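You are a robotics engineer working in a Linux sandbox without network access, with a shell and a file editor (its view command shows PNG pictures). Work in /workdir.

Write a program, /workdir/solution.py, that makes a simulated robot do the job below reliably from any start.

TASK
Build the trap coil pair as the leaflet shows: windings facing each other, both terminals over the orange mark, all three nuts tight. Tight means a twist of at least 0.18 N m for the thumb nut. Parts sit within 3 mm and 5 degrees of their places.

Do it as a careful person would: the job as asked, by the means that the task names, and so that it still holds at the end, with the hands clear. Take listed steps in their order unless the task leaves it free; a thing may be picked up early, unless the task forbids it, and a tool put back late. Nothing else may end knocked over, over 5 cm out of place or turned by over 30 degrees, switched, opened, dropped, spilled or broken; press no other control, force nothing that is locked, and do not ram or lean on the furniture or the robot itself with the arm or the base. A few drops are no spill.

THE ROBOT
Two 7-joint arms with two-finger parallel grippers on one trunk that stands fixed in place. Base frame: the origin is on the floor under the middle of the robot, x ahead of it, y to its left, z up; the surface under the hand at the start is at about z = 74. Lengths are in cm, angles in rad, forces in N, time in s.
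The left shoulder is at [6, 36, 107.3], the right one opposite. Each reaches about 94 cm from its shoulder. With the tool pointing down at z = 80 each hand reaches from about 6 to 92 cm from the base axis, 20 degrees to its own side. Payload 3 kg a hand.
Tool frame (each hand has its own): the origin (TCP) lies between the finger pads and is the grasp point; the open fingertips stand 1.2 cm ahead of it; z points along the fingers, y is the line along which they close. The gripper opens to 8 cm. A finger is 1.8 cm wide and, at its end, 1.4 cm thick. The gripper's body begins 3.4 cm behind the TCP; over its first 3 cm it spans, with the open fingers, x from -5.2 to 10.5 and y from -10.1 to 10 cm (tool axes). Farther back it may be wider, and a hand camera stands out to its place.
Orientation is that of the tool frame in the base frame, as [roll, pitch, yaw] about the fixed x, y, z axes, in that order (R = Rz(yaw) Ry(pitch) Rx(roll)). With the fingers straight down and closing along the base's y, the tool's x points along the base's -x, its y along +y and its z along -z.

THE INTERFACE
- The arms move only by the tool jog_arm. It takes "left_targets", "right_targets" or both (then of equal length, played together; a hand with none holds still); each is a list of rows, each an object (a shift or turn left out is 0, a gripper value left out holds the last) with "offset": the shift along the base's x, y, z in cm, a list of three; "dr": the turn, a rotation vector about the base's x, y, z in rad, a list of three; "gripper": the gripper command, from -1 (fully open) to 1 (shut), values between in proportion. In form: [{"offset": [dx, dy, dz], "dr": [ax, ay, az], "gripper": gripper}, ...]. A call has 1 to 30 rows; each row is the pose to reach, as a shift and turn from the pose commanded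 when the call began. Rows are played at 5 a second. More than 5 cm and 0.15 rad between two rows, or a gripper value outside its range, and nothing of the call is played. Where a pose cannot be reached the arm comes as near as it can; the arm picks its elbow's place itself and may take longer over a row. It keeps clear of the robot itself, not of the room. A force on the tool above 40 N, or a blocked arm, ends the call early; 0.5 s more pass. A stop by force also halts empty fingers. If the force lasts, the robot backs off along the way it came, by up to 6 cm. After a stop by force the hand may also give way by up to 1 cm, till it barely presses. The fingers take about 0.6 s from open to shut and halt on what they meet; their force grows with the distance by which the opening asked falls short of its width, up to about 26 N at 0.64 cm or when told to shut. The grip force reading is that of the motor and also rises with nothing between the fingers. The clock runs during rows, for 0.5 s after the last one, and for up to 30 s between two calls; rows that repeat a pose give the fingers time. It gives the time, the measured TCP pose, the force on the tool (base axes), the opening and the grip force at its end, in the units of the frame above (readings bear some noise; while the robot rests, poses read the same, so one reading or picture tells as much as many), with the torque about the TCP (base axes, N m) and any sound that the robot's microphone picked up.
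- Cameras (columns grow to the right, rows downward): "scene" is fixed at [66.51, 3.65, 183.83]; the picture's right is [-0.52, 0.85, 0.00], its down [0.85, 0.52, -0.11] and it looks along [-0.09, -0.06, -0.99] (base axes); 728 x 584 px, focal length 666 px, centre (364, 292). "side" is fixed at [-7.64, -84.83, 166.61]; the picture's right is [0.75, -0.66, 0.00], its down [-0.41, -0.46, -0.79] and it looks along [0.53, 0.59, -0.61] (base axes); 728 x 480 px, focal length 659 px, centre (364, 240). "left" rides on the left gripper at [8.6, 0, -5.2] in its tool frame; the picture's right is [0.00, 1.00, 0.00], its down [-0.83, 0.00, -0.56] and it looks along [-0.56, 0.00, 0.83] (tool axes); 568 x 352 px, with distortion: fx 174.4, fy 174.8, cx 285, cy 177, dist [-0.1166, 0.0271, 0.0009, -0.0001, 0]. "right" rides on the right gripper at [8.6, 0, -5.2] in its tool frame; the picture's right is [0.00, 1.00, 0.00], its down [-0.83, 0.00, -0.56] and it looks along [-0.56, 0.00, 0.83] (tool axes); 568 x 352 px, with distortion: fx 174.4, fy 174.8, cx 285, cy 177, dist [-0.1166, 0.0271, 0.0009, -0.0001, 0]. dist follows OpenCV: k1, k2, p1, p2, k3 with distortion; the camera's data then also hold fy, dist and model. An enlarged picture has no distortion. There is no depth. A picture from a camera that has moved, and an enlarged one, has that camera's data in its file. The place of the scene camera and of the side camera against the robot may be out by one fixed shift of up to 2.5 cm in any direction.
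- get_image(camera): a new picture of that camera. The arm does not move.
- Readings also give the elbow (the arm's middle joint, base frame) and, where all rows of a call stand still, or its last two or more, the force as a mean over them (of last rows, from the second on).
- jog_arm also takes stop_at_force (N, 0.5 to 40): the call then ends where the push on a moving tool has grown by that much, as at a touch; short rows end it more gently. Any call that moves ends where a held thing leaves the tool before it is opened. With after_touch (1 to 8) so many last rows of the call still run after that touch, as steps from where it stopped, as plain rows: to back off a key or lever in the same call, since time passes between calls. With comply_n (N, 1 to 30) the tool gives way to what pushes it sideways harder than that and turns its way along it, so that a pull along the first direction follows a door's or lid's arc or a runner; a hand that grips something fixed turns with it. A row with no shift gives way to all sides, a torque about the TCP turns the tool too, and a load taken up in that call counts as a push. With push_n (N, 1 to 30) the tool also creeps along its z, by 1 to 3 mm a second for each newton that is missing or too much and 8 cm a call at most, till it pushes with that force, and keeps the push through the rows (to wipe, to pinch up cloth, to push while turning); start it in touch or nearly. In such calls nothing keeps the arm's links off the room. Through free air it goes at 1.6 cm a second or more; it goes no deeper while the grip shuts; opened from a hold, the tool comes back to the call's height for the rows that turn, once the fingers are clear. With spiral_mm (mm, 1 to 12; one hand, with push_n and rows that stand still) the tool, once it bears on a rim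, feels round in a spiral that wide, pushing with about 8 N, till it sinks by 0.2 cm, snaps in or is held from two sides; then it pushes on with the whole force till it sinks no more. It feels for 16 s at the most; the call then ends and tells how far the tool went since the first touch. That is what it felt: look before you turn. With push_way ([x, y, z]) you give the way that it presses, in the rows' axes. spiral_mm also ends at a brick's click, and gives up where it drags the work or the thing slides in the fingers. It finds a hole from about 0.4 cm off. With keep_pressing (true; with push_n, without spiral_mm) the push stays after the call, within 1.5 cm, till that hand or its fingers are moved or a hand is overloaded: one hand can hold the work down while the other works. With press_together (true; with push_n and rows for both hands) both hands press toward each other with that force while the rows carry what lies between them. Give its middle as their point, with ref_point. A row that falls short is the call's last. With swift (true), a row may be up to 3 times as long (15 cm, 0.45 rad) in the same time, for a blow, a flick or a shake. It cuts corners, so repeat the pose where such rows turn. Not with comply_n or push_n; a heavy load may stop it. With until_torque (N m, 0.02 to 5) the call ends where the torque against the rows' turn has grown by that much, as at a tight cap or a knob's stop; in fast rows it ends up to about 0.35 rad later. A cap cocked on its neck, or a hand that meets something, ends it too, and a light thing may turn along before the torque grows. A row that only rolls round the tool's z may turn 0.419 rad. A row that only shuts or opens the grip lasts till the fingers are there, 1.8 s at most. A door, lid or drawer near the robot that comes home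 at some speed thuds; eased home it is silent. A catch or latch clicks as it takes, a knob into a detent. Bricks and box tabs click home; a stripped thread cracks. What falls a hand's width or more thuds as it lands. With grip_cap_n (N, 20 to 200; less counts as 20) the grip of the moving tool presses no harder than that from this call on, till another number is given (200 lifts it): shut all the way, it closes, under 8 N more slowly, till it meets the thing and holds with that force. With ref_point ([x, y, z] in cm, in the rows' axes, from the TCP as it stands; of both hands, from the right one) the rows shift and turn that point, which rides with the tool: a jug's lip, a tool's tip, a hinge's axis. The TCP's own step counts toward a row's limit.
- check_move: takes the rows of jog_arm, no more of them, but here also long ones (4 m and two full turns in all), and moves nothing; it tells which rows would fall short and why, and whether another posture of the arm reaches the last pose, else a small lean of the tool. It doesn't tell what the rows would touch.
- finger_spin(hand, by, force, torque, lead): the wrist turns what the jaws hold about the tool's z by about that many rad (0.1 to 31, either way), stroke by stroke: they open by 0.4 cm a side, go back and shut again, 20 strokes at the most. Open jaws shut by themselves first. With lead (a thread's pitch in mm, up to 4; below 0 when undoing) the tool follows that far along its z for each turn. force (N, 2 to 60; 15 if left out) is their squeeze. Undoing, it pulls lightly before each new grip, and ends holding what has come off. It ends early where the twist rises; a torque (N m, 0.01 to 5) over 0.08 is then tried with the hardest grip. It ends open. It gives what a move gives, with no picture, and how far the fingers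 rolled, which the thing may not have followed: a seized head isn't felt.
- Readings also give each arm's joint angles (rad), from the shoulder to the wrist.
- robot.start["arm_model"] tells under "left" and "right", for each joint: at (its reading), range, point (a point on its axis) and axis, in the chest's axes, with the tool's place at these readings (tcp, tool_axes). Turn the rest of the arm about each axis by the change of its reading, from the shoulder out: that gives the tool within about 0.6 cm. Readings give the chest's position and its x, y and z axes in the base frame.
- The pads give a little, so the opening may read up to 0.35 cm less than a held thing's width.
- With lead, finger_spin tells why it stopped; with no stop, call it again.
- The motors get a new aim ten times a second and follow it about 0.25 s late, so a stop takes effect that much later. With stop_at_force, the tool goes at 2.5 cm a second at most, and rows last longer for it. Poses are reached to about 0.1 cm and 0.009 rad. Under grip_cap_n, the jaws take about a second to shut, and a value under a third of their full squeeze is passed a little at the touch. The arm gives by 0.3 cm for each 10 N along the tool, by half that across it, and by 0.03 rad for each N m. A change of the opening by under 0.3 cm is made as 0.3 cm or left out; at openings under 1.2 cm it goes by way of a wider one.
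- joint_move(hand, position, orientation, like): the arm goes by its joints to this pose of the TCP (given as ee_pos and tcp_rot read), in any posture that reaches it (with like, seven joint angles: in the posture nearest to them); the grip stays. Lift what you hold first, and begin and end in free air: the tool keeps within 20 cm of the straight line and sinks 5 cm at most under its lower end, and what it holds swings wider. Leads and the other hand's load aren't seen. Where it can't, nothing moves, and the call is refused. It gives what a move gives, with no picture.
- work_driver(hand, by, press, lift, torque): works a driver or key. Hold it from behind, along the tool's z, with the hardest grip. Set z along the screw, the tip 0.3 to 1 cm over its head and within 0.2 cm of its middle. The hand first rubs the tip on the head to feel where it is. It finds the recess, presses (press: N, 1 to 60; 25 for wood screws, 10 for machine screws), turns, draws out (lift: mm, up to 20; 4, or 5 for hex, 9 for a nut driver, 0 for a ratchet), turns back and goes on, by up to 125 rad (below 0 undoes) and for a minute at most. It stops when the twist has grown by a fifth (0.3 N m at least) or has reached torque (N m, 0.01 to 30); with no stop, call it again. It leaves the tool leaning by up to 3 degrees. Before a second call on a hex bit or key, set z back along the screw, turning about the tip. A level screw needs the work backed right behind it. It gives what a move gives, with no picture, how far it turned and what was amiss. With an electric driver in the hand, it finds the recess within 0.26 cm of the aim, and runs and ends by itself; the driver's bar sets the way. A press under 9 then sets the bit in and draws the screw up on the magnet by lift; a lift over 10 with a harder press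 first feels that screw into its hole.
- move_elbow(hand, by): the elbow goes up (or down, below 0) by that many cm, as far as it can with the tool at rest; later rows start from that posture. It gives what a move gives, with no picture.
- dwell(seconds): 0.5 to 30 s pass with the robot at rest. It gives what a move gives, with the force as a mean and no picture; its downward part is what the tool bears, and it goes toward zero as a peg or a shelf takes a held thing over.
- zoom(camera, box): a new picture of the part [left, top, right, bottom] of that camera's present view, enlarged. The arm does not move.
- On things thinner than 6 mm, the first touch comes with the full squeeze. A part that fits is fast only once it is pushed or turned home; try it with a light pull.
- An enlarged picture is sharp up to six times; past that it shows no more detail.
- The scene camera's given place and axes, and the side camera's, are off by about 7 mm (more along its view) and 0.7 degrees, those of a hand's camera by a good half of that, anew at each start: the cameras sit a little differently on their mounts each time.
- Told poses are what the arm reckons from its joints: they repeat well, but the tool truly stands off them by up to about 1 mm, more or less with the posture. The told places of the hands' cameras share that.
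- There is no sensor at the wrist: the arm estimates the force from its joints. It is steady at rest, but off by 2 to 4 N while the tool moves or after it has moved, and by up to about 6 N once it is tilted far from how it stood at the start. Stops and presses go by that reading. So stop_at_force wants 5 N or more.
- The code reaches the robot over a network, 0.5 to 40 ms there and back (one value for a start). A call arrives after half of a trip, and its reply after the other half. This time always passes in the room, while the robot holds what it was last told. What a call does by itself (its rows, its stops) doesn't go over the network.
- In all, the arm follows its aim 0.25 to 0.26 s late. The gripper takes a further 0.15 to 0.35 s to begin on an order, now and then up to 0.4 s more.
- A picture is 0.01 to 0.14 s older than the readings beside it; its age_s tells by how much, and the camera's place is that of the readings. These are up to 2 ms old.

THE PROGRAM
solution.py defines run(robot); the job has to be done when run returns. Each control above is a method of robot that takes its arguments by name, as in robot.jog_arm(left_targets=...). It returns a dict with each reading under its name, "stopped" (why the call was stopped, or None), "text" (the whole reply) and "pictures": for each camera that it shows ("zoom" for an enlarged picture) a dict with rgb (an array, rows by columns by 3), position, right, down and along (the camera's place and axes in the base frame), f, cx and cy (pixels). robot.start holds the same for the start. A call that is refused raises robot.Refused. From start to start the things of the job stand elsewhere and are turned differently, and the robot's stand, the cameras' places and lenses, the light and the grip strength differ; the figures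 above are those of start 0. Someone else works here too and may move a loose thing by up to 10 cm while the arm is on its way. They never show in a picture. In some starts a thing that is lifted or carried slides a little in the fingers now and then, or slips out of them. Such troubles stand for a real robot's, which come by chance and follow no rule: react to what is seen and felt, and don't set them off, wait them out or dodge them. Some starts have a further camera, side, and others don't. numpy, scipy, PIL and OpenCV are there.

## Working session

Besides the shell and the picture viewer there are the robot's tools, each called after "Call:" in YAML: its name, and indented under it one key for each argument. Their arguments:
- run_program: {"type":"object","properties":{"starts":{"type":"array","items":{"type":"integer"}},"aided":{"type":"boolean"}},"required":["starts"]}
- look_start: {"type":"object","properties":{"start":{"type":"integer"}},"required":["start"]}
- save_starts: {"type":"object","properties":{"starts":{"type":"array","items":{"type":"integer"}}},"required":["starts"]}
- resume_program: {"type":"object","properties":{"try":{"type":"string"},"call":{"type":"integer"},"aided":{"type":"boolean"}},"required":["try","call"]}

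Start 0 reads:
clock: 0.0
left_ee_pos: [63.36, 21.49, 103.37]
left_tcp_rot: [-3.142, 0.0, -3.14]
left_ft_force: [0.0, 0.0, 0.0]
left_ft_torque: [0.0, 0.0, 0.0]
left_opening: 8.0
left_grasp_force: 0.0
left_joint angles: [0.166, 0.166, 0.087, 1.955, -0.017, 1.021, 0.26]
left_elbow: [18.99, 33.12, 137.1]
right_ee_pos: [61.12, -24.84, 109.15]
right_tcp_rot: [-3.14, 0.0, -3.14]
right_ft_force: [0.0, 0.0, 0.0]
right_ft_torque: [0.0, 0.0, 0.0]
right_opening: 8.0
right_grasp_force: 0.0
right_joint angles: [0.113, 0.03, 0.087, 1.979, -0.003, 1.133, 0.201]
right_elbow: [14.99, -34.2, 138.59]
chest position: [0.02, 0.01, 107.3]
chest axes: [[1.0, 0.0004, 0.0], [-0.0004, 1.0, 0.0], [0.0, 0.0, 1.0]]
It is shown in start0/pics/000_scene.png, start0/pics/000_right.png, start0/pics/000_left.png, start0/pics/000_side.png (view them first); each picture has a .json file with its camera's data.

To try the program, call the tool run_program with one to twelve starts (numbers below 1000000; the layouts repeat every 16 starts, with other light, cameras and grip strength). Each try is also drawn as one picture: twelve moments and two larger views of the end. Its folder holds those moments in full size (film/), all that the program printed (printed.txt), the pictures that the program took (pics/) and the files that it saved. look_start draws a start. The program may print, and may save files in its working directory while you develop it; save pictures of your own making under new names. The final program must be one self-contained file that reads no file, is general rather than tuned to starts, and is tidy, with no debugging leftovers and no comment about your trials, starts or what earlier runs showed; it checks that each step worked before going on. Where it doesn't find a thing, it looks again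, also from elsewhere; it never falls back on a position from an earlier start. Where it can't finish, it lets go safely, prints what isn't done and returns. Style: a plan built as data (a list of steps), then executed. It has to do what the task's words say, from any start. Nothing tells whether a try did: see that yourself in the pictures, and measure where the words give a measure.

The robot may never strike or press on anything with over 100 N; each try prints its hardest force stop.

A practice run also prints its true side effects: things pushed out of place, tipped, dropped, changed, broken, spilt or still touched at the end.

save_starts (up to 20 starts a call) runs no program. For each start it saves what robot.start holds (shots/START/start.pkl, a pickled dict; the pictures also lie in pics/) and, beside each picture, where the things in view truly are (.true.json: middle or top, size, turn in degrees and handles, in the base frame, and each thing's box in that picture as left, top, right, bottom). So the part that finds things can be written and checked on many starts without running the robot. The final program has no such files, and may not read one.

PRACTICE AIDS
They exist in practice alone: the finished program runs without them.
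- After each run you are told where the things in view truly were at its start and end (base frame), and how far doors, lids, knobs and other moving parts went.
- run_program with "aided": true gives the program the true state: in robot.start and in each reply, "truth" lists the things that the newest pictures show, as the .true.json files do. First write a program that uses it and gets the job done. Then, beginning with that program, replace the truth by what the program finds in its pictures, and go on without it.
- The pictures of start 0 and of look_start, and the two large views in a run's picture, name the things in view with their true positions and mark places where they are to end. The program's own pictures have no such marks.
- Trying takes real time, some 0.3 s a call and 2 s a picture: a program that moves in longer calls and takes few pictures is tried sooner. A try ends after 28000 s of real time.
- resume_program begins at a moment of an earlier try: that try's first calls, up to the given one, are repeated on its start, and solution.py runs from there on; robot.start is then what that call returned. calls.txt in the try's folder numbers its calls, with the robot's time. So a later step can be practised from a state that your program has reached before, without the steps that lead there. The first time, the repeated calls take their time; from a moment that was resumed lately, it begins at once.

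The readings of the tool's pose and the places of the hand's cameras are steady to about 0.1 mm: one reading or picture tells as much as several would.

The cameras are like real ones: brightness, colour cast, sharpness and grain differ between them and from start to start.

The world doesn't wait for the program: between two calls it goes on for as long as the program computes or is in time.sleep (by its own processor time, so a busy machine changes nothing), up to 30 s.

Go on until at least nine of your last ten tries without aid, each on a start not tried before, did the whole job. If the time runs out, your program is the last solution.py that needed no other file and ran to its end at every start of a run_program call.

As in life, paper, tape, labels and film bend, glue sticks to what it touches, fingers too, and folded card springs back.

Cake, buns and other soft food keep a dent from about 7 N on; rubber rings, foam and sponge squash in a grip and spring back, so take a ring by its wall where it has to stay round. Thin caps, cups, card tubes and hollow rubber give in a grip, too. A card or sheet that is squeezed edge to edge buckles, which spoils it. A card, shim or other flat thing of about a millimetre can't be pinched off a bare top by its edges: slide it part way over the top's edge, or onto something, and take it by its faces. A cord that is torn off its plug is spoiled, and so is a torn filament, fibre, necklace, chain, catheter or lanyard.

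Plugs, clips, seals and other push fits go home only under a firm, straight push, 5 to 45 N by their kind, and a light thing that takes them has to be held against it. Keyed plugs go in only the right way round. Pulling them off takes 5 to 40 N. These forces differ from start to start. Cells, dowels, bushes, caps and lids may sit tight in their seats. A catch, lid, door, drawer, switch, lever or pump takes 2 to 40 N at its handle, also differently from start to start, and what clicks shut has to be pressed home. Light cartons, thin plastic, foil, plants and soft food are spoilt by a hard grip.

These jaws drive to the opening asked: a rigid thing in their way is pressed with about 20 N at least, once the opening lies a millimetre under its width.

```bash
cd /workdir; ls -laR . | head -50; cat start0/pics/*.json; nproc; free -g; python3 -c "import numpy, scipy, cv2, PIL; print(numpy.__version__, scipy.__version__, cv2.__version__, PIL.__version__)"; python3 --version
```

```text
.:
total 16
drwxr-xr-x  4 agent agent 4096 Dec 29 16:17 .
drwxr-xr-x 22 root  root  4096 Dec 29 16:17 ..
drwxr-xr-x  2 agent agent 4096 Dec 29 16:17 pics
drwxr-xr-x  3 agent agent 4096 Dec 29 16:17 start0

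./pics:
total 8
drwxr-xr-x 2 agent agent 4096 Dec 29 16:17 .
drwxr-xr-x 4 agent agent 4096 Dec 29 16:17 ..

./start0:
total 12
drwxr-xr-x 3 agent agent 4096 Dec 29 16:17 .
drwxr-xr-x 4 agent agent 4096 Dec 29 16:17 ..
drwxr-xr-x 2 agent agent 4096 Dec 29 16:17 pics

./start0/pics:
total 1732
drwxr-xr-x 2 agent agent   4096 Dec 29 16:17 .
drwxr-xr-x 3 agent agent   4096 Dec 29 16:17 ..
-rw-r--r-- 1 agent agent    268 Jan  1  1970 000_left.json
-rw-r--r-- 1 agent agent 329392 Jan  1  1970 000_left.png
-rw-r--r-- 1 agent agent    273 Jan  1  1970 000_right.json
-rw-r--r-- 1 agent agent 279536 Jan  1  1970 000_right.png
-rw-r--r-- 1 agent agent    195 Jan  1  1970 000_scene.json
-rw-r--r-- 1 agent agent 581666 Jan  1  1970 000_scene.png
-rw-r--r-- 1 agent agent    197 Jan  1  1970 000_side.json
-rw-r--r-- 1 agent agent 547290 Jan  1  1970 000_side.png
{"position": [54.69, 21.45, 108.55], "right": [-0.0007, 1.0, 0.0], "down": [0.8272, 0.0006, 0.562], "along": [0.5619, 0.0004, -0.8272], "f": 174.4, "cx": 285.0, "cy": 177.0, "fy": 174.8, "dist": [-0.1166, 0.0271, 0.0009, -0.0001, 0], "model": "radial", "age_s": 0.047}{"position": [52.42, -24.76, 114.3], "right": [-0.0013, 1.0, -0.0007], "down": [0.8268, 0.0015, 0.5624], "along": [0.5624, 0.0002, -0.8268], "f": 174.4, "cx": 285.0, "cy": 177.0, "fy": 174.8, "dist": [-0.1166, 0.0271, 0.0009, -0.0001, 0], "model": "radial", "age_s": 0.026}{"position": [66.51, 3.65, 183.83], "right": [-0.5218, 0.8531, 0.0], "down": [0.8479, 0.5186, -0.1099], "along": [-0.0937, -0.0573, -0.9939], "f": 666.3, "cx": 364.0, "cy": 292.0, "age_s": 0.046}{"position": [-7.64, -84.83, 166.61], "right": [0.7479, -0.6638, 0.0], "down": [-0.4051, -0.4565, -0.7921], "along": [0.5258, 0.5925, -0.6103], "f": 659.4, "cx": 364.0, "cy": 240.0, "age_s": 0.052}2
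               total        used        free      shared  buff/cache   available
Mem:               3           0           3           0           0           3
Swap:              0           0           0
2.3.5 1.16.1 4.12.0 12.3.0
Python 3.13.15
```

View /workdir/start0/pics/000_scene.png

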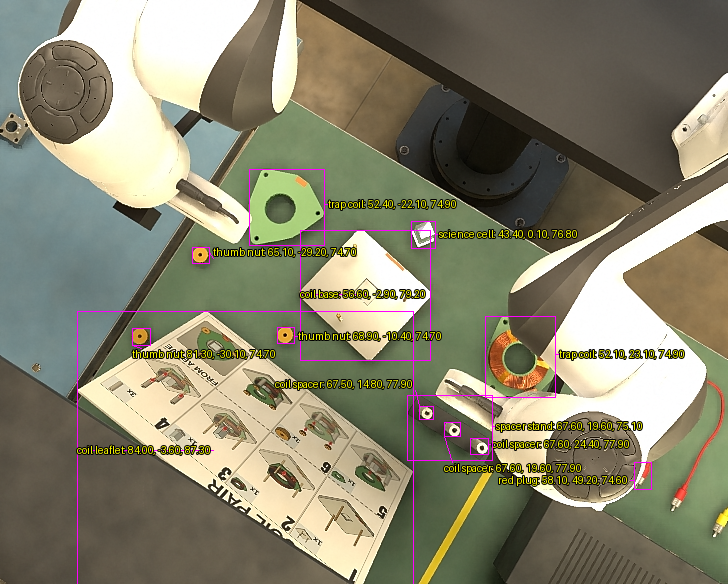

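View /workdir/start0/pics/000_right.png

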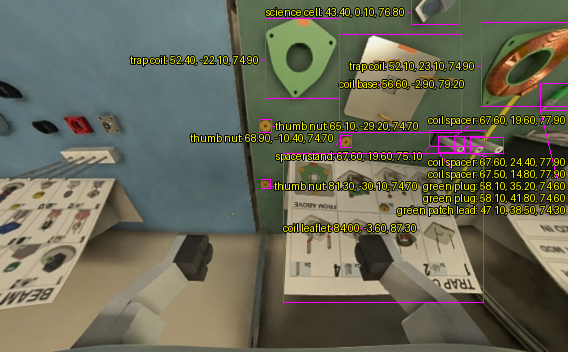

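View /workdir/start0/pics/000_left.png

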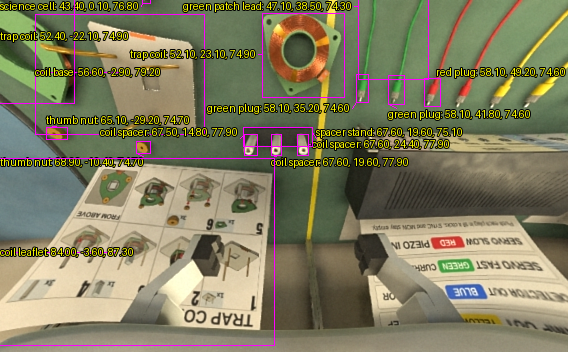

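View /workdir/start0/pics/000_side.png

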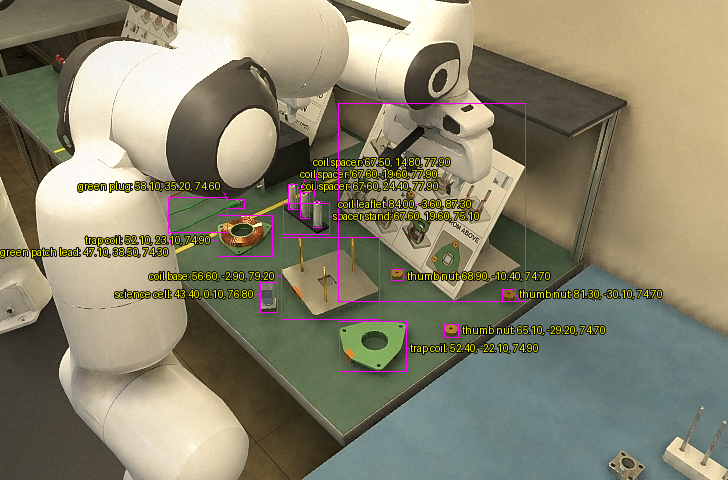

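Call:
save_starts:
  starts: [0,1,2,3,4,5,6,7,8,9,10,11,12,13,14,15]

```text
shots/0: start.pkl, pics/000_scene.true.json, pics/000_right.true.json, pics/000_left.true.json, pics/000_side.true.json
shots/1: start.pkl, pics/000_scene.true.json, pics/000_right.true.json, pics/000_left.true.json, pics/000_side.true.json
shots/2: start.pkl, pics/000_scene.true.json, pics/000_right.true.json, pics/000_left.true.json, pics/000_side.true.json
shots/3: start.pkl, pics/000_scene.true.json, pics/000_right.true.json, pics/000_left.true.json, pics/000_side.true.json
shots/4: start.pkl, pics/000_scene.true.json, pics/000_right.true.json, pics/000_left.true.json, pics/000_side.true.json
shots/5: start.pkl, pics/000_scene.true.json, pics/000_right.true.json, pics/000_left.true.json, pics/000_side.true.json
shots/6: start.pkl, pics/000_scene.true.json, pics/000_right.true.json, pics/000_left.true.json, pics/000_side.true.json
shots/7: start.pkl, pics/000_scene.true.json, pics/000_right.true.json, pics/000_left.true.json, pics/000_side.true.json
shots/8: start.pkl, pics/000_scene.true.json, pics/000_right.true.json, pics/000_left.true.json, pics/000_side.true.json
shots/9: start.pkl, pics/000_scene.true.json, pics/000_right.true.json, pics/000_left.true.json, pics/000_side.true.json
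shots/10: start.pkl, pics/000_scene.true.json, pics/000_right.true.json, pics/000_left.true.json, pics/000_side.true.json
shots/11: start.pkl, pics/000_scene.true.json, pics/000_right.true.json, pics/000_left.true.json, pics/000_side.true.json
shots/12: start.pkl, pics/000_scene.true.json, pics/000_right.true.json, pics/000_left.true.json, pics/000_side.true.json
shots/13: start.pkl, pics/000_scene.true.json, pics/000_right.true.json, pics/000_left.true.json, pics/000_side.true.json
shots/14: start.pkl, pics/000_scene.true.json, pics/000_right.true.json, pics/000_left.true.json, pics/000_side.true.json
shots/15: start.pkl, pics/000_scene.true.json, pics/000_right.true.json, pics/000_left.true.json, pics/000_side.true.json
```

```bash
cd /workdir; cat > solution.py <<'EOF'
import pickle, numpy as np
from PIL import Image
def run(robot):
    print({k:(v if k!='pictures' else list(v)) for k,v in robot.start.items()})
    print([m for m in dir(robot) if not m.startswith('_')])
    for i,(cam,box) in enumerate([('scene',[70,300,420,584]),('scene',[70,300,250,450]),('scene',[200,360,420,584]),('side',[340,100,540,310]),('scene',[240,160,340,250]),('scene',[290,210,450,370]),('scene',[480,310,570,400]),('side',[270,225,390,325]),('side',[270,170,340,240]),('side',[245,270,295,320]),('side',[210,205,280,265]),('side',[330,310,410,380]),('side',[380,260,470,340])]):
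        r=robot.zoom(camera=cam,box=box)
        print(r['text'])
        print({k:(v if k!='rgb' else v.shape) for k,v in r['pictures']['zoom'].items()})
EOF
```

```text
(no output)
```

Call:
run_program:
  starts: [0]
  aided: true

```text
start 0: the program ran to its end; ended at 0 s after 13 calls; force stops 0; side effects: none; picture: runs/002_start0/film.png
truly, at the start (base frame, cm): coil base middle [56.6, -2.9, 79.2], turned -101.0 degrees; trap coil middle [52.1, 23.1, 74.9], turned 139.0 degrees; science cell middle [43.4, 0.1, 76.8], turned 53.0 degrees; trap coil middle [52.4, -22.1, 74.9], turned 85.0 degrees; coil spacer middle [67.6, 24.4, 77.9], turned -90.0 degrees; coil spacer middle [67.6, 19.6, 77.9], turned -90.0 degrees; coil spacer middle [67.5, 14.8, 77.9], turned -90.0 degrees; thumb nut middle [65.1, -29.2, 74.7], turned 28.0 degrees; thumb nut middle [81.3, -30.1, 74.7], turned -62.0 degrees; thumb nut middle [68.9, -10.4, 74.7], turned 52.0 degrees; spacer stand middle [67.6, 19.6, 75.1], turned -90.0 degrees; green plug middle [58.1, 35.2, 74.6], turned -90.0 degrees; green plug middle [58.1, 41.8, 74.6], turned -90.0 degrees; green patch lead middle [47.1, 38.5, 74.3]; coil leaflet middle [84.0, -3.6, 87.3], turned -96.0 degrees; red plug middle [58.1, 49.2, 74.6], turned -90.0 degrees
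truly, at the end (base frame, cm): coil base middle [56.6, -2.9, 79.2], turned -101.0 degrees; trap coil middle [52.1, 23.1, 74.9], turned 139.0 degrees; science cell middle [43.4, 0.1, 76.8], turned 53.0 degrees; trap coil middle [52.4, -22.1, 74.9], turned 85.0 degrees; coil spacer middle [67.6, 24.4, 77.9], turned -90.0 degrees; coil spacer middle [67.6, 19.6, 77.9], turned -90.0 degrees; coil spacer middle [67.5, 14.8, 77.9], turned -90.0 degrees; thumb nut middle [65.1, -29.2, 74.7], turned 28.0 degrees; thumb nut middle [81.3, -30.1, 74.7], turned -62.0 degrees; thumb nut middle [68.9, -10.4, 74.7], turned 52.0 degrees; spacer stand middle [67.6, 19.6, 75.1], turned -90.0 degrees; green plug middle [58.1, 35.2, 74.6], turned -90.0 degrees; green plug middle [58.1, 41.8, 74.6], turned -90.0 degrees; green patch lead middle [47.1, 38.5, 74.3]; coil leaflet middle [84.0, -3.6, 87.3], turned -96.0 degrees; red plug middle [58.1, 49.2, 74.6], turned -90.0 degrees
: 4323.8, 'cx': 844.2, 'cy': 856.5, 'age_s': 0.08, 'rgb': (584, 728, 3)}
3.65 times; it has an f, cx and cy of its own
{'position': array([ 66.51,   3.65, 183.83]), 'right': array([-0.5218,  0.8531,  0.    ]), 'down': array([ 0.8479,  0.5186, -0.1099]), 'along': array([-0.0937, -0.0573, -0.9939]), 'f': 2432.1, 'cx': 342.1, 'cy': 299.3, 'age_s': 0.043, 'rgb': (584, 728, 3)}
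6.49 times; it has an f, cx and cy of its own
{'position': array([ 66.51,   3.65, 183.83]), 'right': array([-0.5218,  0.8531,  0.    ]), 'down': array([ 0.8479,  0.5186, -0.1099]), 'along': array([-0.0937, -0.0573, -0.9939]), 'f': 4323.8, 'cx': -680.7, 'cy': -116.8, 'age_s': 0.053, 'rgb': (584, 728, 3)}
4.80 times; it has an f, cx and cy of its own
{'position': array([ -7.64, -84.83, 166.61]), 'right': array([ 0.7479, -0.6638,  0.    ]), 'down': array([-0.4051, -0.4565, -0.7921]), 'along': array([ 0.5258,  0.5925, -0.6103]), 'f': 3165.1, 'cx': 527.2, 'cy': 72.0, 'age_s': 0.08, 'rgb': (480, 728, 3)}
6.86 times; it has an f, cx and cy of its own
{'position': array([ -7.64, -84.83, 166.61]), 'right': array([ 0.7479, -0.6638,  0.    ]), 'down': array([-0.4051, -0.4565, -0.7921]), 'along': array([ 0.5258,  0.5925, -0.6103]), 'f': 4521.6, 'cx': 768.6, 'cy': 480.0, 'age_s': 0.09, 'rgb': (480, 728, 3)}
9.60 times; it has an f, cx and cy of its own
{'position': array([ -7.64, -84.83, 166.61]), 'right': array([ 0.7479, -0.6638,  0.    ]), 'down': array([-0.4051, -0.4565, -0.7921]), 'along': array([ 0.5258,  0.5925, -0.6103]), 'f': 6330.2, 'cx': 1266.4, 'cy': -288.0, 'age_s': 0.043, 'rgb': (480, 728, 3)}
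8.00 times; it has an f, cx and cy of its own
{'position': array([ -7.64, -84.83, 166.61]), 'right': array([ 0.7479, -0.6638,  0.    ]), 'down': array([-0.4051, -0.4565, -0.7921]), 'along': array([ 0.5258,  0.5925, -0.6103]), 'f': 5275.2, 'cx': 1316.0, 'cy': 280.0, 'age_s': 0.063, 'rgb': (480, 728, 3)}
6.86 times; it has an f, cx and cy of its own
{'position': array([ -7.64, -84.83, 166.61]), 'right': array([ 0.7479, -0.6638,  0.    ]), 'down': array([-0.4051, -0.4565, -0.7921]), 'along': array([ 0.5258,  0.5925, -0.6103]), 'f': 4521.6, 'cx': 322.9, 'cy': -480.0, 'age_s': 0.073, 'rgb': (480, 728, 3)}
6.00 times; it has an f, cx and cy of its own
{'position': array([ -7.64, -84.83, 166.61]), 'right': array([ 0.7479, -0.6638,  0.    ]), 'down': array([-0.4051, -0.4565, -0.7921]), 'along': array([ 0.5258,  0.5925, -0.6103]), 'f': 3956.4, 'cx': -2.0, 'cy': -120.0, 'age_s': 0.093, 'rgb': (480, 728, 3)}
```

```bash
cd /workdir; ls -R runs | head -80; head -c 7000 runs/002_start0/printed.txt; cat shots/0/pics/000_scene.true.json
```

```text
runs:
002_start0

runs/002_start0:
calls.txt
film
film.png
pics
printed.txt
solution.py

runs/002_start0/film:
00_0s.png
01_0s.png
02_0s.png
03_0s.png
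04_0s.png
05_0s.png
06_0s.png
07_0s.png
08_0s.png
09_0s.png
10_0s.png
11_0s.png

runs/002_start0/pics:
000_left.json
000_left.png
000_right.json
000_right.png
000_scene.json
000_scene.png
000_side.json
000_side.png
001_zoom.json
001_zoom.png
002_zoom.json
002_zoom.png
003_zoom.json
003_zoom.png
004_zoom.json
004_zoom.png
005_zoom.json
005_zoom.png
006_zoom.json
006_zoom.png
007_zoom.json
007_zoom.png
008_zoom.json
008_zoom.png
009_zoom.json
009_zoom.png
010_zoom.json
010_zoom.png
011_zoom.json
011_zoom.png
012_zoom.json
012_zoom.png
013_zoom.json
013_zoom.png
{'stopped': None, 'text': 'clock: 0.0\nleft_ee_pos: [63.36, 21.49, 103.37]\nleft_tcp_rot: [-3.142, 0.0, -3.14]\nleft_ft_force: [0.0, 0.0, 0.0]\nleft_ft_torque: [0.0, 0.0, 0.0]\nleft_opening: 8.0\nleft_grasp_force: 0.0\nleft_joint angles: [0.166, 0.166, 0.087, 1.955, -0.017, 1.021, 0.26]\nleft_elbow: [18.99, 33.12, 137.1]\nright_ee_pos: [61.12, -24.84, 109.15]\nright_tcp_rot: [-3.14, 0.0, -3.14]\nright_ft_force: [0.0, 0.0, 0.0]\nright_ft_torque: [0.0, 0.0, 0.0]\nright_opening: 8.0\nright_grasp_force: 0.0\nright_joint angles: [0.113, 0.03, 0.087, 1.979, -0.003, 1.133, 0.201]\nright_elbow: [14.99, -34.2, 138.59]\nchest position: [0.02, 0.01, 107.3]\nchest axes: [[1.0, 0.0004, 0.0], [-0.0004, 1.0, 0.0], [0.0, 0.0, 1.0]]', 'clock': 0.0, 'left_ee_pos': [63.36, 21.49, 103.37], 'left_tcp_rot': [-3.142, 0.0, -3.14], 'left_ft_force': [0.0, 0.0, 0.0], 'left_ft_torque': [0.0, 0.0, 0.0], 'left_opening': 8.0, 'left_grasp_force': 0.0, 'left_joint angles': [0.166, 0.166, 0.087, 1.955, -0.017, 1.021, 0.26], 'left_elbow': [18.99, 33.12, 137.1], 'right_ee_pos': [61.12, -24.84, 109.15], 'right_tcp_rot': [-3.14, 0.0, -3.14], 'right_ft_force': [0.0, 0.0, 0.0], 'right_ft_torque': [0.0, 0.0, 0.0], 'right_opening': 8.0, 'right_grasp_force':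 0.0, 'right_joint angles': [0.113, 0.03, 0.087, 1.979, -0.003, 1.133, 0.201], 'right_elbow': [14.99, -34.2, 138.59], 'chest position': [0.02, 0.01, 107.3], 'chest axes': [[1.0, 0.0004, 0.0], [-0.0004, 1.0, 0.0], [0.0, 0.0, 1.0]], 'truth': [{'name': 'coil base', 'centre': [56.6, -2.9, 79.2], 'size': [16.0, 15.0, 10.3], 'yaw': -101.0, 'tilt': 0, 'foot_top_z': [74.0, 84.3]}, {'name': 'trap coil', 'centre': [52.1, 23.1, 74.9], 'size': [12.7, 13.4, 1.8], 'yaw': 139.0, 'tilt': 0, 'foot_top_z': [74.0, 75.8]}, {'name': 'science cell', 'centre': [43.4, 0.1, 76.8], 'size': [3.0, 3.0, 5.6], 'yaw': 53.0, 'tilt': 0, 'foot_top_z': [74.0, 79.6]}, {'name': 'trap coil', 'centre': [52.4, -22.1, 74.9], 'size': [12.7, 13.4, 1.8], 'yaw': 85.0, 'tilt': 180, 'foot_top_z': [74.0, 75.8]}, {'name': 'coil spacer', 'centre': [67.6, 24.4, 77.9], 'size': [1.6, 1.5, 6.2], 'yaw': -90.0, 'tilt': 0, 'foot_top_z': [74.8, 81.0]}, {'name': 'coil spacer', 'centre': [67.6, 19.6, 77.9], 'size': [1.6, 1.5, 6.2], 'yaw': -90.0, 'tilt': 0, 'foot_top_z': [74.8, 81.0]}, {'name': 'coil spacer', 'centre': [67.5, 14.8, 77.9], 'size': [1.6, 1.5, 6.2], 'yaw': -90.0, 'tilt': 0, 'foot_top_z': [74.8, 81.0]}, {'name': 'thumb nut', 'centre': [65.1, -29.2, 74.7], 'size': [2.6, 2.6, 1.4], 'yaw': 28.0, 'tilt': 0, 'foot_top_z': [74.0, 75.4]}, {'name': 'thumb nut', 'centre': [81.3, -30.1, 74.7], 'size': [2.6, 2.6, 1.4], 'yaw': -62.0, 'tilt': 0, 'foot_top_z': [74.0, 75.4]}, {'name': 'thumb nut', 'centre': [68.9, -10.4, 74.7], 'size': [2.6, 2.6, 1.4], 'yaw': 52.0, 'tilt': 0, 'foot_top_z': [74.0, 75.4]}, {'name': 'spacer stand', 'centre': [67.6, 19.6, 75.1], 'size': [13.6, 3.6, 2.2], 'yaw': -90.0, 'tilt': 0, 'foot_top_z': [74.0, 76.2]}, {'name': 'green plug', 'centre': [58.1, 35.2, 74.6], 'size': [1.3, 1.3, 4.8], 'yaw': -90.0, 'tilt':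 90, 'foot_top_z': [74.0, 75.3]}, {'name': 'green plug', 'centre': [58.1, 41.8, 74.6], 'size': [1.3, 1.3, 4.8], 'yaw': -90.0, 'tilt': 90, 'foot_top_z': [74.0, 75.3]}, {'name': 'green patch lead', 'centre': [47.1, 38.5, 74.3], 'corners': [[41.2, 41.1, 74.2], [40.6, 36.0, 74.2], [55.9, 35.2, 74.6], [55.9, 41.8, 74.6]], 'top_z': 74.7}, {'name': 'coil leaflet', 'centre': [84.0, -3.6, 87.3], 'size': [42.0, 19.3, 26.5], 'yaw': -96.0, 'tilt': 0, 'foot_top_z': [74.0, 100.5]}, {'name': 'red plug', 'centre': [58.1, 49.2, 74.6], 'size': [1.3, 1.3, 4.8], 'yaw': -90.0, 'tilt': 90, 'foot_top_z': [74.0, 75.3]}], 'pictures': ['scene', 'right', 'left', 'side'], 'arm_model': {'left': {'at': [0.16511, 0.1665, 0.08727, 1.95494, -0.01676, 1.02137, 0.26023], 'range': [[-2.86234, 2.86234], [-1.72788, 1.72788], [-2.86234, 2.86234], [0.10472, 3.03687], [-2.86234, 2.86234], [-0.57596, 3.12414], [-3.64774, 2.07694]], 'point': [[6.0, 36.0, 0.0], [6.0, 36.0, 0.0], [11.17, 35.14, 31.16], [19.04, 33.1, 29.8], [54.88, 23.71, 16.77], [54.88, 23.71, 16.77], [63.38, 21.45, 6.06]], 'axis': [[0.0, 0.0, -1.0], [0.1643, 0.9864, 0.0], [-0.1635, 0.0272, -0.9862], [0.2484, 0.9686, -0.0144], [-0.8239, 0.2191, 0.5226], [0.2569, 0.9664, -0.0002], [0.0006, 0.0, 1.0]], 'slides': [False, False, False, False, False, False, False], 'tcp': [63.38, 21.45, -3.94], 'tool_axes': [[-1.0, -0.0005, 0.0006], [-0.0005, 1.0, 0.0], [-0.0006, 0.0, -1.0]]}, 'right': {'at': [0.11362, 0.02915, 0.08674, 1.97973, -0.00384, 1.13272, 0.20089], 'range': [[-2.86234, 2.86234], [-1.72788, 1.72788], [-2.86234, 2.86234], [0.10472, 3.03687], [-2.86234, 2.86234], [-0.57596, 3.12414], [-3.64774, 2.07694]], 'point': [[6.0, -36.0, 0.0], [6.0, -36.0, 0.0], [6.91, -35.9, 31.59], [14.99, -34.25, 31.35], [52.5, -26.62, 22.54], [52.5, -26.62, 22.54], [61.12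, -24.86, 11.84]], 'axis': [[0.0, 0.0, 1.0], [-0.1133, 0.9936, 0.0], [0.0289, 0.0033, 0.9996], [-0.199, 0.98, 0.0025], [0.8873, 0.1813, -0.424], [-0.2006, 0.9797, -0.0009], [0.0003, -0.0009, -1.0]], 'slides': [False, False, False, False, False, False, False], 'tcp': [61.13, -24.87, 1.84], 'tool_axes': [[-1.0, -0.001, -0.0003], [-0.001, 1.0, -0.0009], [0.0003, -0.0009, -1.0]]}}}
['Refused', 'start']
2.06 times; it has an f, cx and cy of its own
{'position': array([ 66.51,   3.65, 183.83]), 'right': array([-0.5218,  0.8531,  0.    ]), 'down': array([ 0.8479,  0.5186, -0.1099]), 'along': array([-0.0937, -0.0573, -0.9939]), 'f': 1370.2, 'cx': 608.7, 'cy': -16.5, 'age_s': 0.096, 'rgb': (584, 728, 3)}
3.89 times; it has an f, cx and cy of its own
{'position': array([ 66.51,   3.65, 183.83]), 'right': array([-0.5218,  0.8531,  0.    ]), 'down': array([ 0.8479,  0.5186, -0.1099]), 'along': array([-0.0937, -0.0573, -0.9939]), 'f': 2594.3, 'cx': 1158.2, 'cy': -31.1, 'age_s': 0.096, 'rgb': (584, 728, 3)}
2.61 times; it has an f, cx and cy of its own
{'position': array([ 66.51,   3.65, 183.83]), 'right': array([-0.5218,  0.8531,  0.    ]), 'down': array([ 0.8479,  0.5186, -0.1099]), 'along': array([-0.0937, -0.0573, -0.9939]), 'f': 1737.2, 'cx': 504.8, 'cy': -177.3, 'age_s': 0.05, 'rgb': (584, 728, 3)}
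2.29 times; it has an f, cx and cy of its own
{'position': array([ -7.64, -84.83, 166.61]), 'right': array([ 0.7479, -0.6638,  0.    ]), 'down': array([-0.4051, -0.4565, -0.7921]), 'along': array([ 0.5258,  0.5925, -0.6103]), 'f': 1507.2, 'cx': 190.3, 'cy': 320.0, 'age_s': 0.076, 'rgb': (480, 728, 3)}
6.49 times; it has an f, cx and cy of its own
{'position': array([ 66.51,   3.65, 183.83]), 'right': array([-0.5218,  0.8531,  0.    ]), 'down': array([ 0.8479,  0.5186, -0.1099]), 'along': array([-0.0937, -0.0573, -0.9939]), 'f': 4323.8, 'cx': 844.2, 'cy': 856.5, 'age_s': 0.08, 'rgb': (584, 728, 3)}
3.65 times; it has an f, cx and cy of its own
{'position': array([ 66.51,   3.65, 183.83]), 'right': array([-0.5218,  0.8531,  0.    ]), 'down': array([ 0.8479,  0.5186, -0.1099]), 'along': array([-0.0937, -0.0573, -0.9939]), 'f': 2432.1, 'cx{"time_s": 0.0, "things": [{"name": "coil base", "centre": [56.6, -2.9, 79.2], "size": [16.0, 15.0, 10.3], "yaw": -101.0, "tilt": 0, "foot_top_z": [74.0, 84.3], "box": [300, 230, 430, 360]}, {"name": "trap coil", "centre": [52.1, 23.1, 74.9], "size": [12.7, 13.4, 1.8], "yaw": 139.0, "tilt": 0, "foot_top_z": [74.0, 75.8], "box": [485, 316, 555, 397]}, {"name": "science cell", "centre": [43.4, 0.1, 76.8], "size": [3.0, 3.0, 5.6], "yaw": 53.0, "tilt": 0, "foot_top_z": [74.0, 79.6], "box": [411, 221, 435, 248]}, {"name": "trap coil", "centre": [52.4, -22.1, 74.9], "size": [12.7, 13.4, 1.8], "yaw": 85.0, "tilt": 180, "foot_top_z": [74.0, 75.8], "box": [249, 169, 324, 245]}, {"name": "coil spacer", "centre": [67.6, 24.4, 77.9], "size": [1.6, 1.5, 6.2], "yaw": -90.0, "tilt": 0, "foot_top_z": [74.8, 81.0], "box": [470, 438, 488, 454]}, {"name": "coil spacer", "centre": [67.6, 19.6, 77.9], "size": [1.6, 1.5, 6.2], "yaw": -90.0, "tilt": 0, "foot_top_z":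 [74.8, 81.0], "box": [444, 422, 460, 436]}, {"name": "coil spacer", "centre": [67.5, 14.8, 77.9], "size": [1.6, 1.5, 6.2], "yaw": -90.0, "tilt": 0, "foot_top_z": [74.8, 81.0], "box": [419, 406, 433, 419]}, {"name": "thumb nut", "centre": [65.1, -29.2, 74.7], "size": [2.6, 2.6, 1.4], "yaw": 28.0, "tilt": 0, "foot_top_z": [74.0, 75.4], "box": [192, 247, 209, 263]}, {"name": "thumb nut", "centre": [81.3, -30.1, 74.7], "size": [2.6, 2.6, 1.4], "yaw": -62.0, "tilt": 0, "foot_top_z": [74.0, 75.4], "box": [132, 328, 150, 345]}, {"name": "thumb nut", "centre": [68.9, -10.4, 74.7], "size": [2.6, 2.6, 1.4], "yaw": 52.0, "tilt": 0, "foot_top_z": [74.0, 75.4], "box": [277, 327, 294, 343]}, {"name": "spacer stand", "centre": [67.6, 19.6, 75.1], "size": [13.6, 3.6, 2.2], "yaw": -90.0, "tilt": 0, "foot_top_z": [74.0, 76.2], "box": [407, 395, 492, 460]}, {"name": "green plug", "centre": [58.1, 35.2, 74.6], "size": [1.3, 1.3, 4.8], "yaw": -90.0, "tilt": 90, "foot_top_z": [74.0, 75.3]}, {"name": "green plug", "centre": [58.1, 41.8, 74.6], "size": [1.3, 1.3, 4.8], "yaw": -90.0, "tilt": 90, "foot_top_z": [74.0, 75.3]}, {"name": "green patch lead", "centre": [47.1, 38.5, 74.3], "corners": [[41.2, 41.1, 74.2], [40.6, 36.0, 74.2], [55.9, 35.2, 74.6], [55.9, 41.8, 74.6]], "top_z": 74.7}, {"name": "coil leaflet", "centre": [84.0, -3.6, 87.3], "size": [42.0, 19.3, 26.5], "yaw": -96.0, "tilt": 0, "foot_top_z": [74.0, 100.5], "box": [77, 311, 413, 584]}, {"name": "red plug", "centre": [58.1, 49.2, 74.6], "size": [1.3, 1.3, 4.8], "yaw": -90.0, "tilt": 90, "foot_top_z": [74.0, 75.3], "box": [634, 462, 651, 489]}]}
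```

```bash
cd /workdir; mkdir -p tmp; python3 -c "
from PIL import Image
im=Image.open('runs/002_start0/pics/001_zoom.png').rotate(-149,expand=True,resample=Image.BICUBIC); im=im.resize((im.width*3//2,im.height*3//2),Image.LANCZOS); im.save('tmp/a.png')
ims=[Image.open('runs/002_start0/pics/%03d_zoom.png'%i) for i in (5,6,7,8,9,10,11,12,13)]
W=Image.new('RGB',(546*3,438*3))
for k,im in enumerate(ims): W.paste(im.resize((546,im.height*3//4)),(k%3*546,k//3*438))
W.save('tmp/b.png')
"
```

```text
(no output)
```

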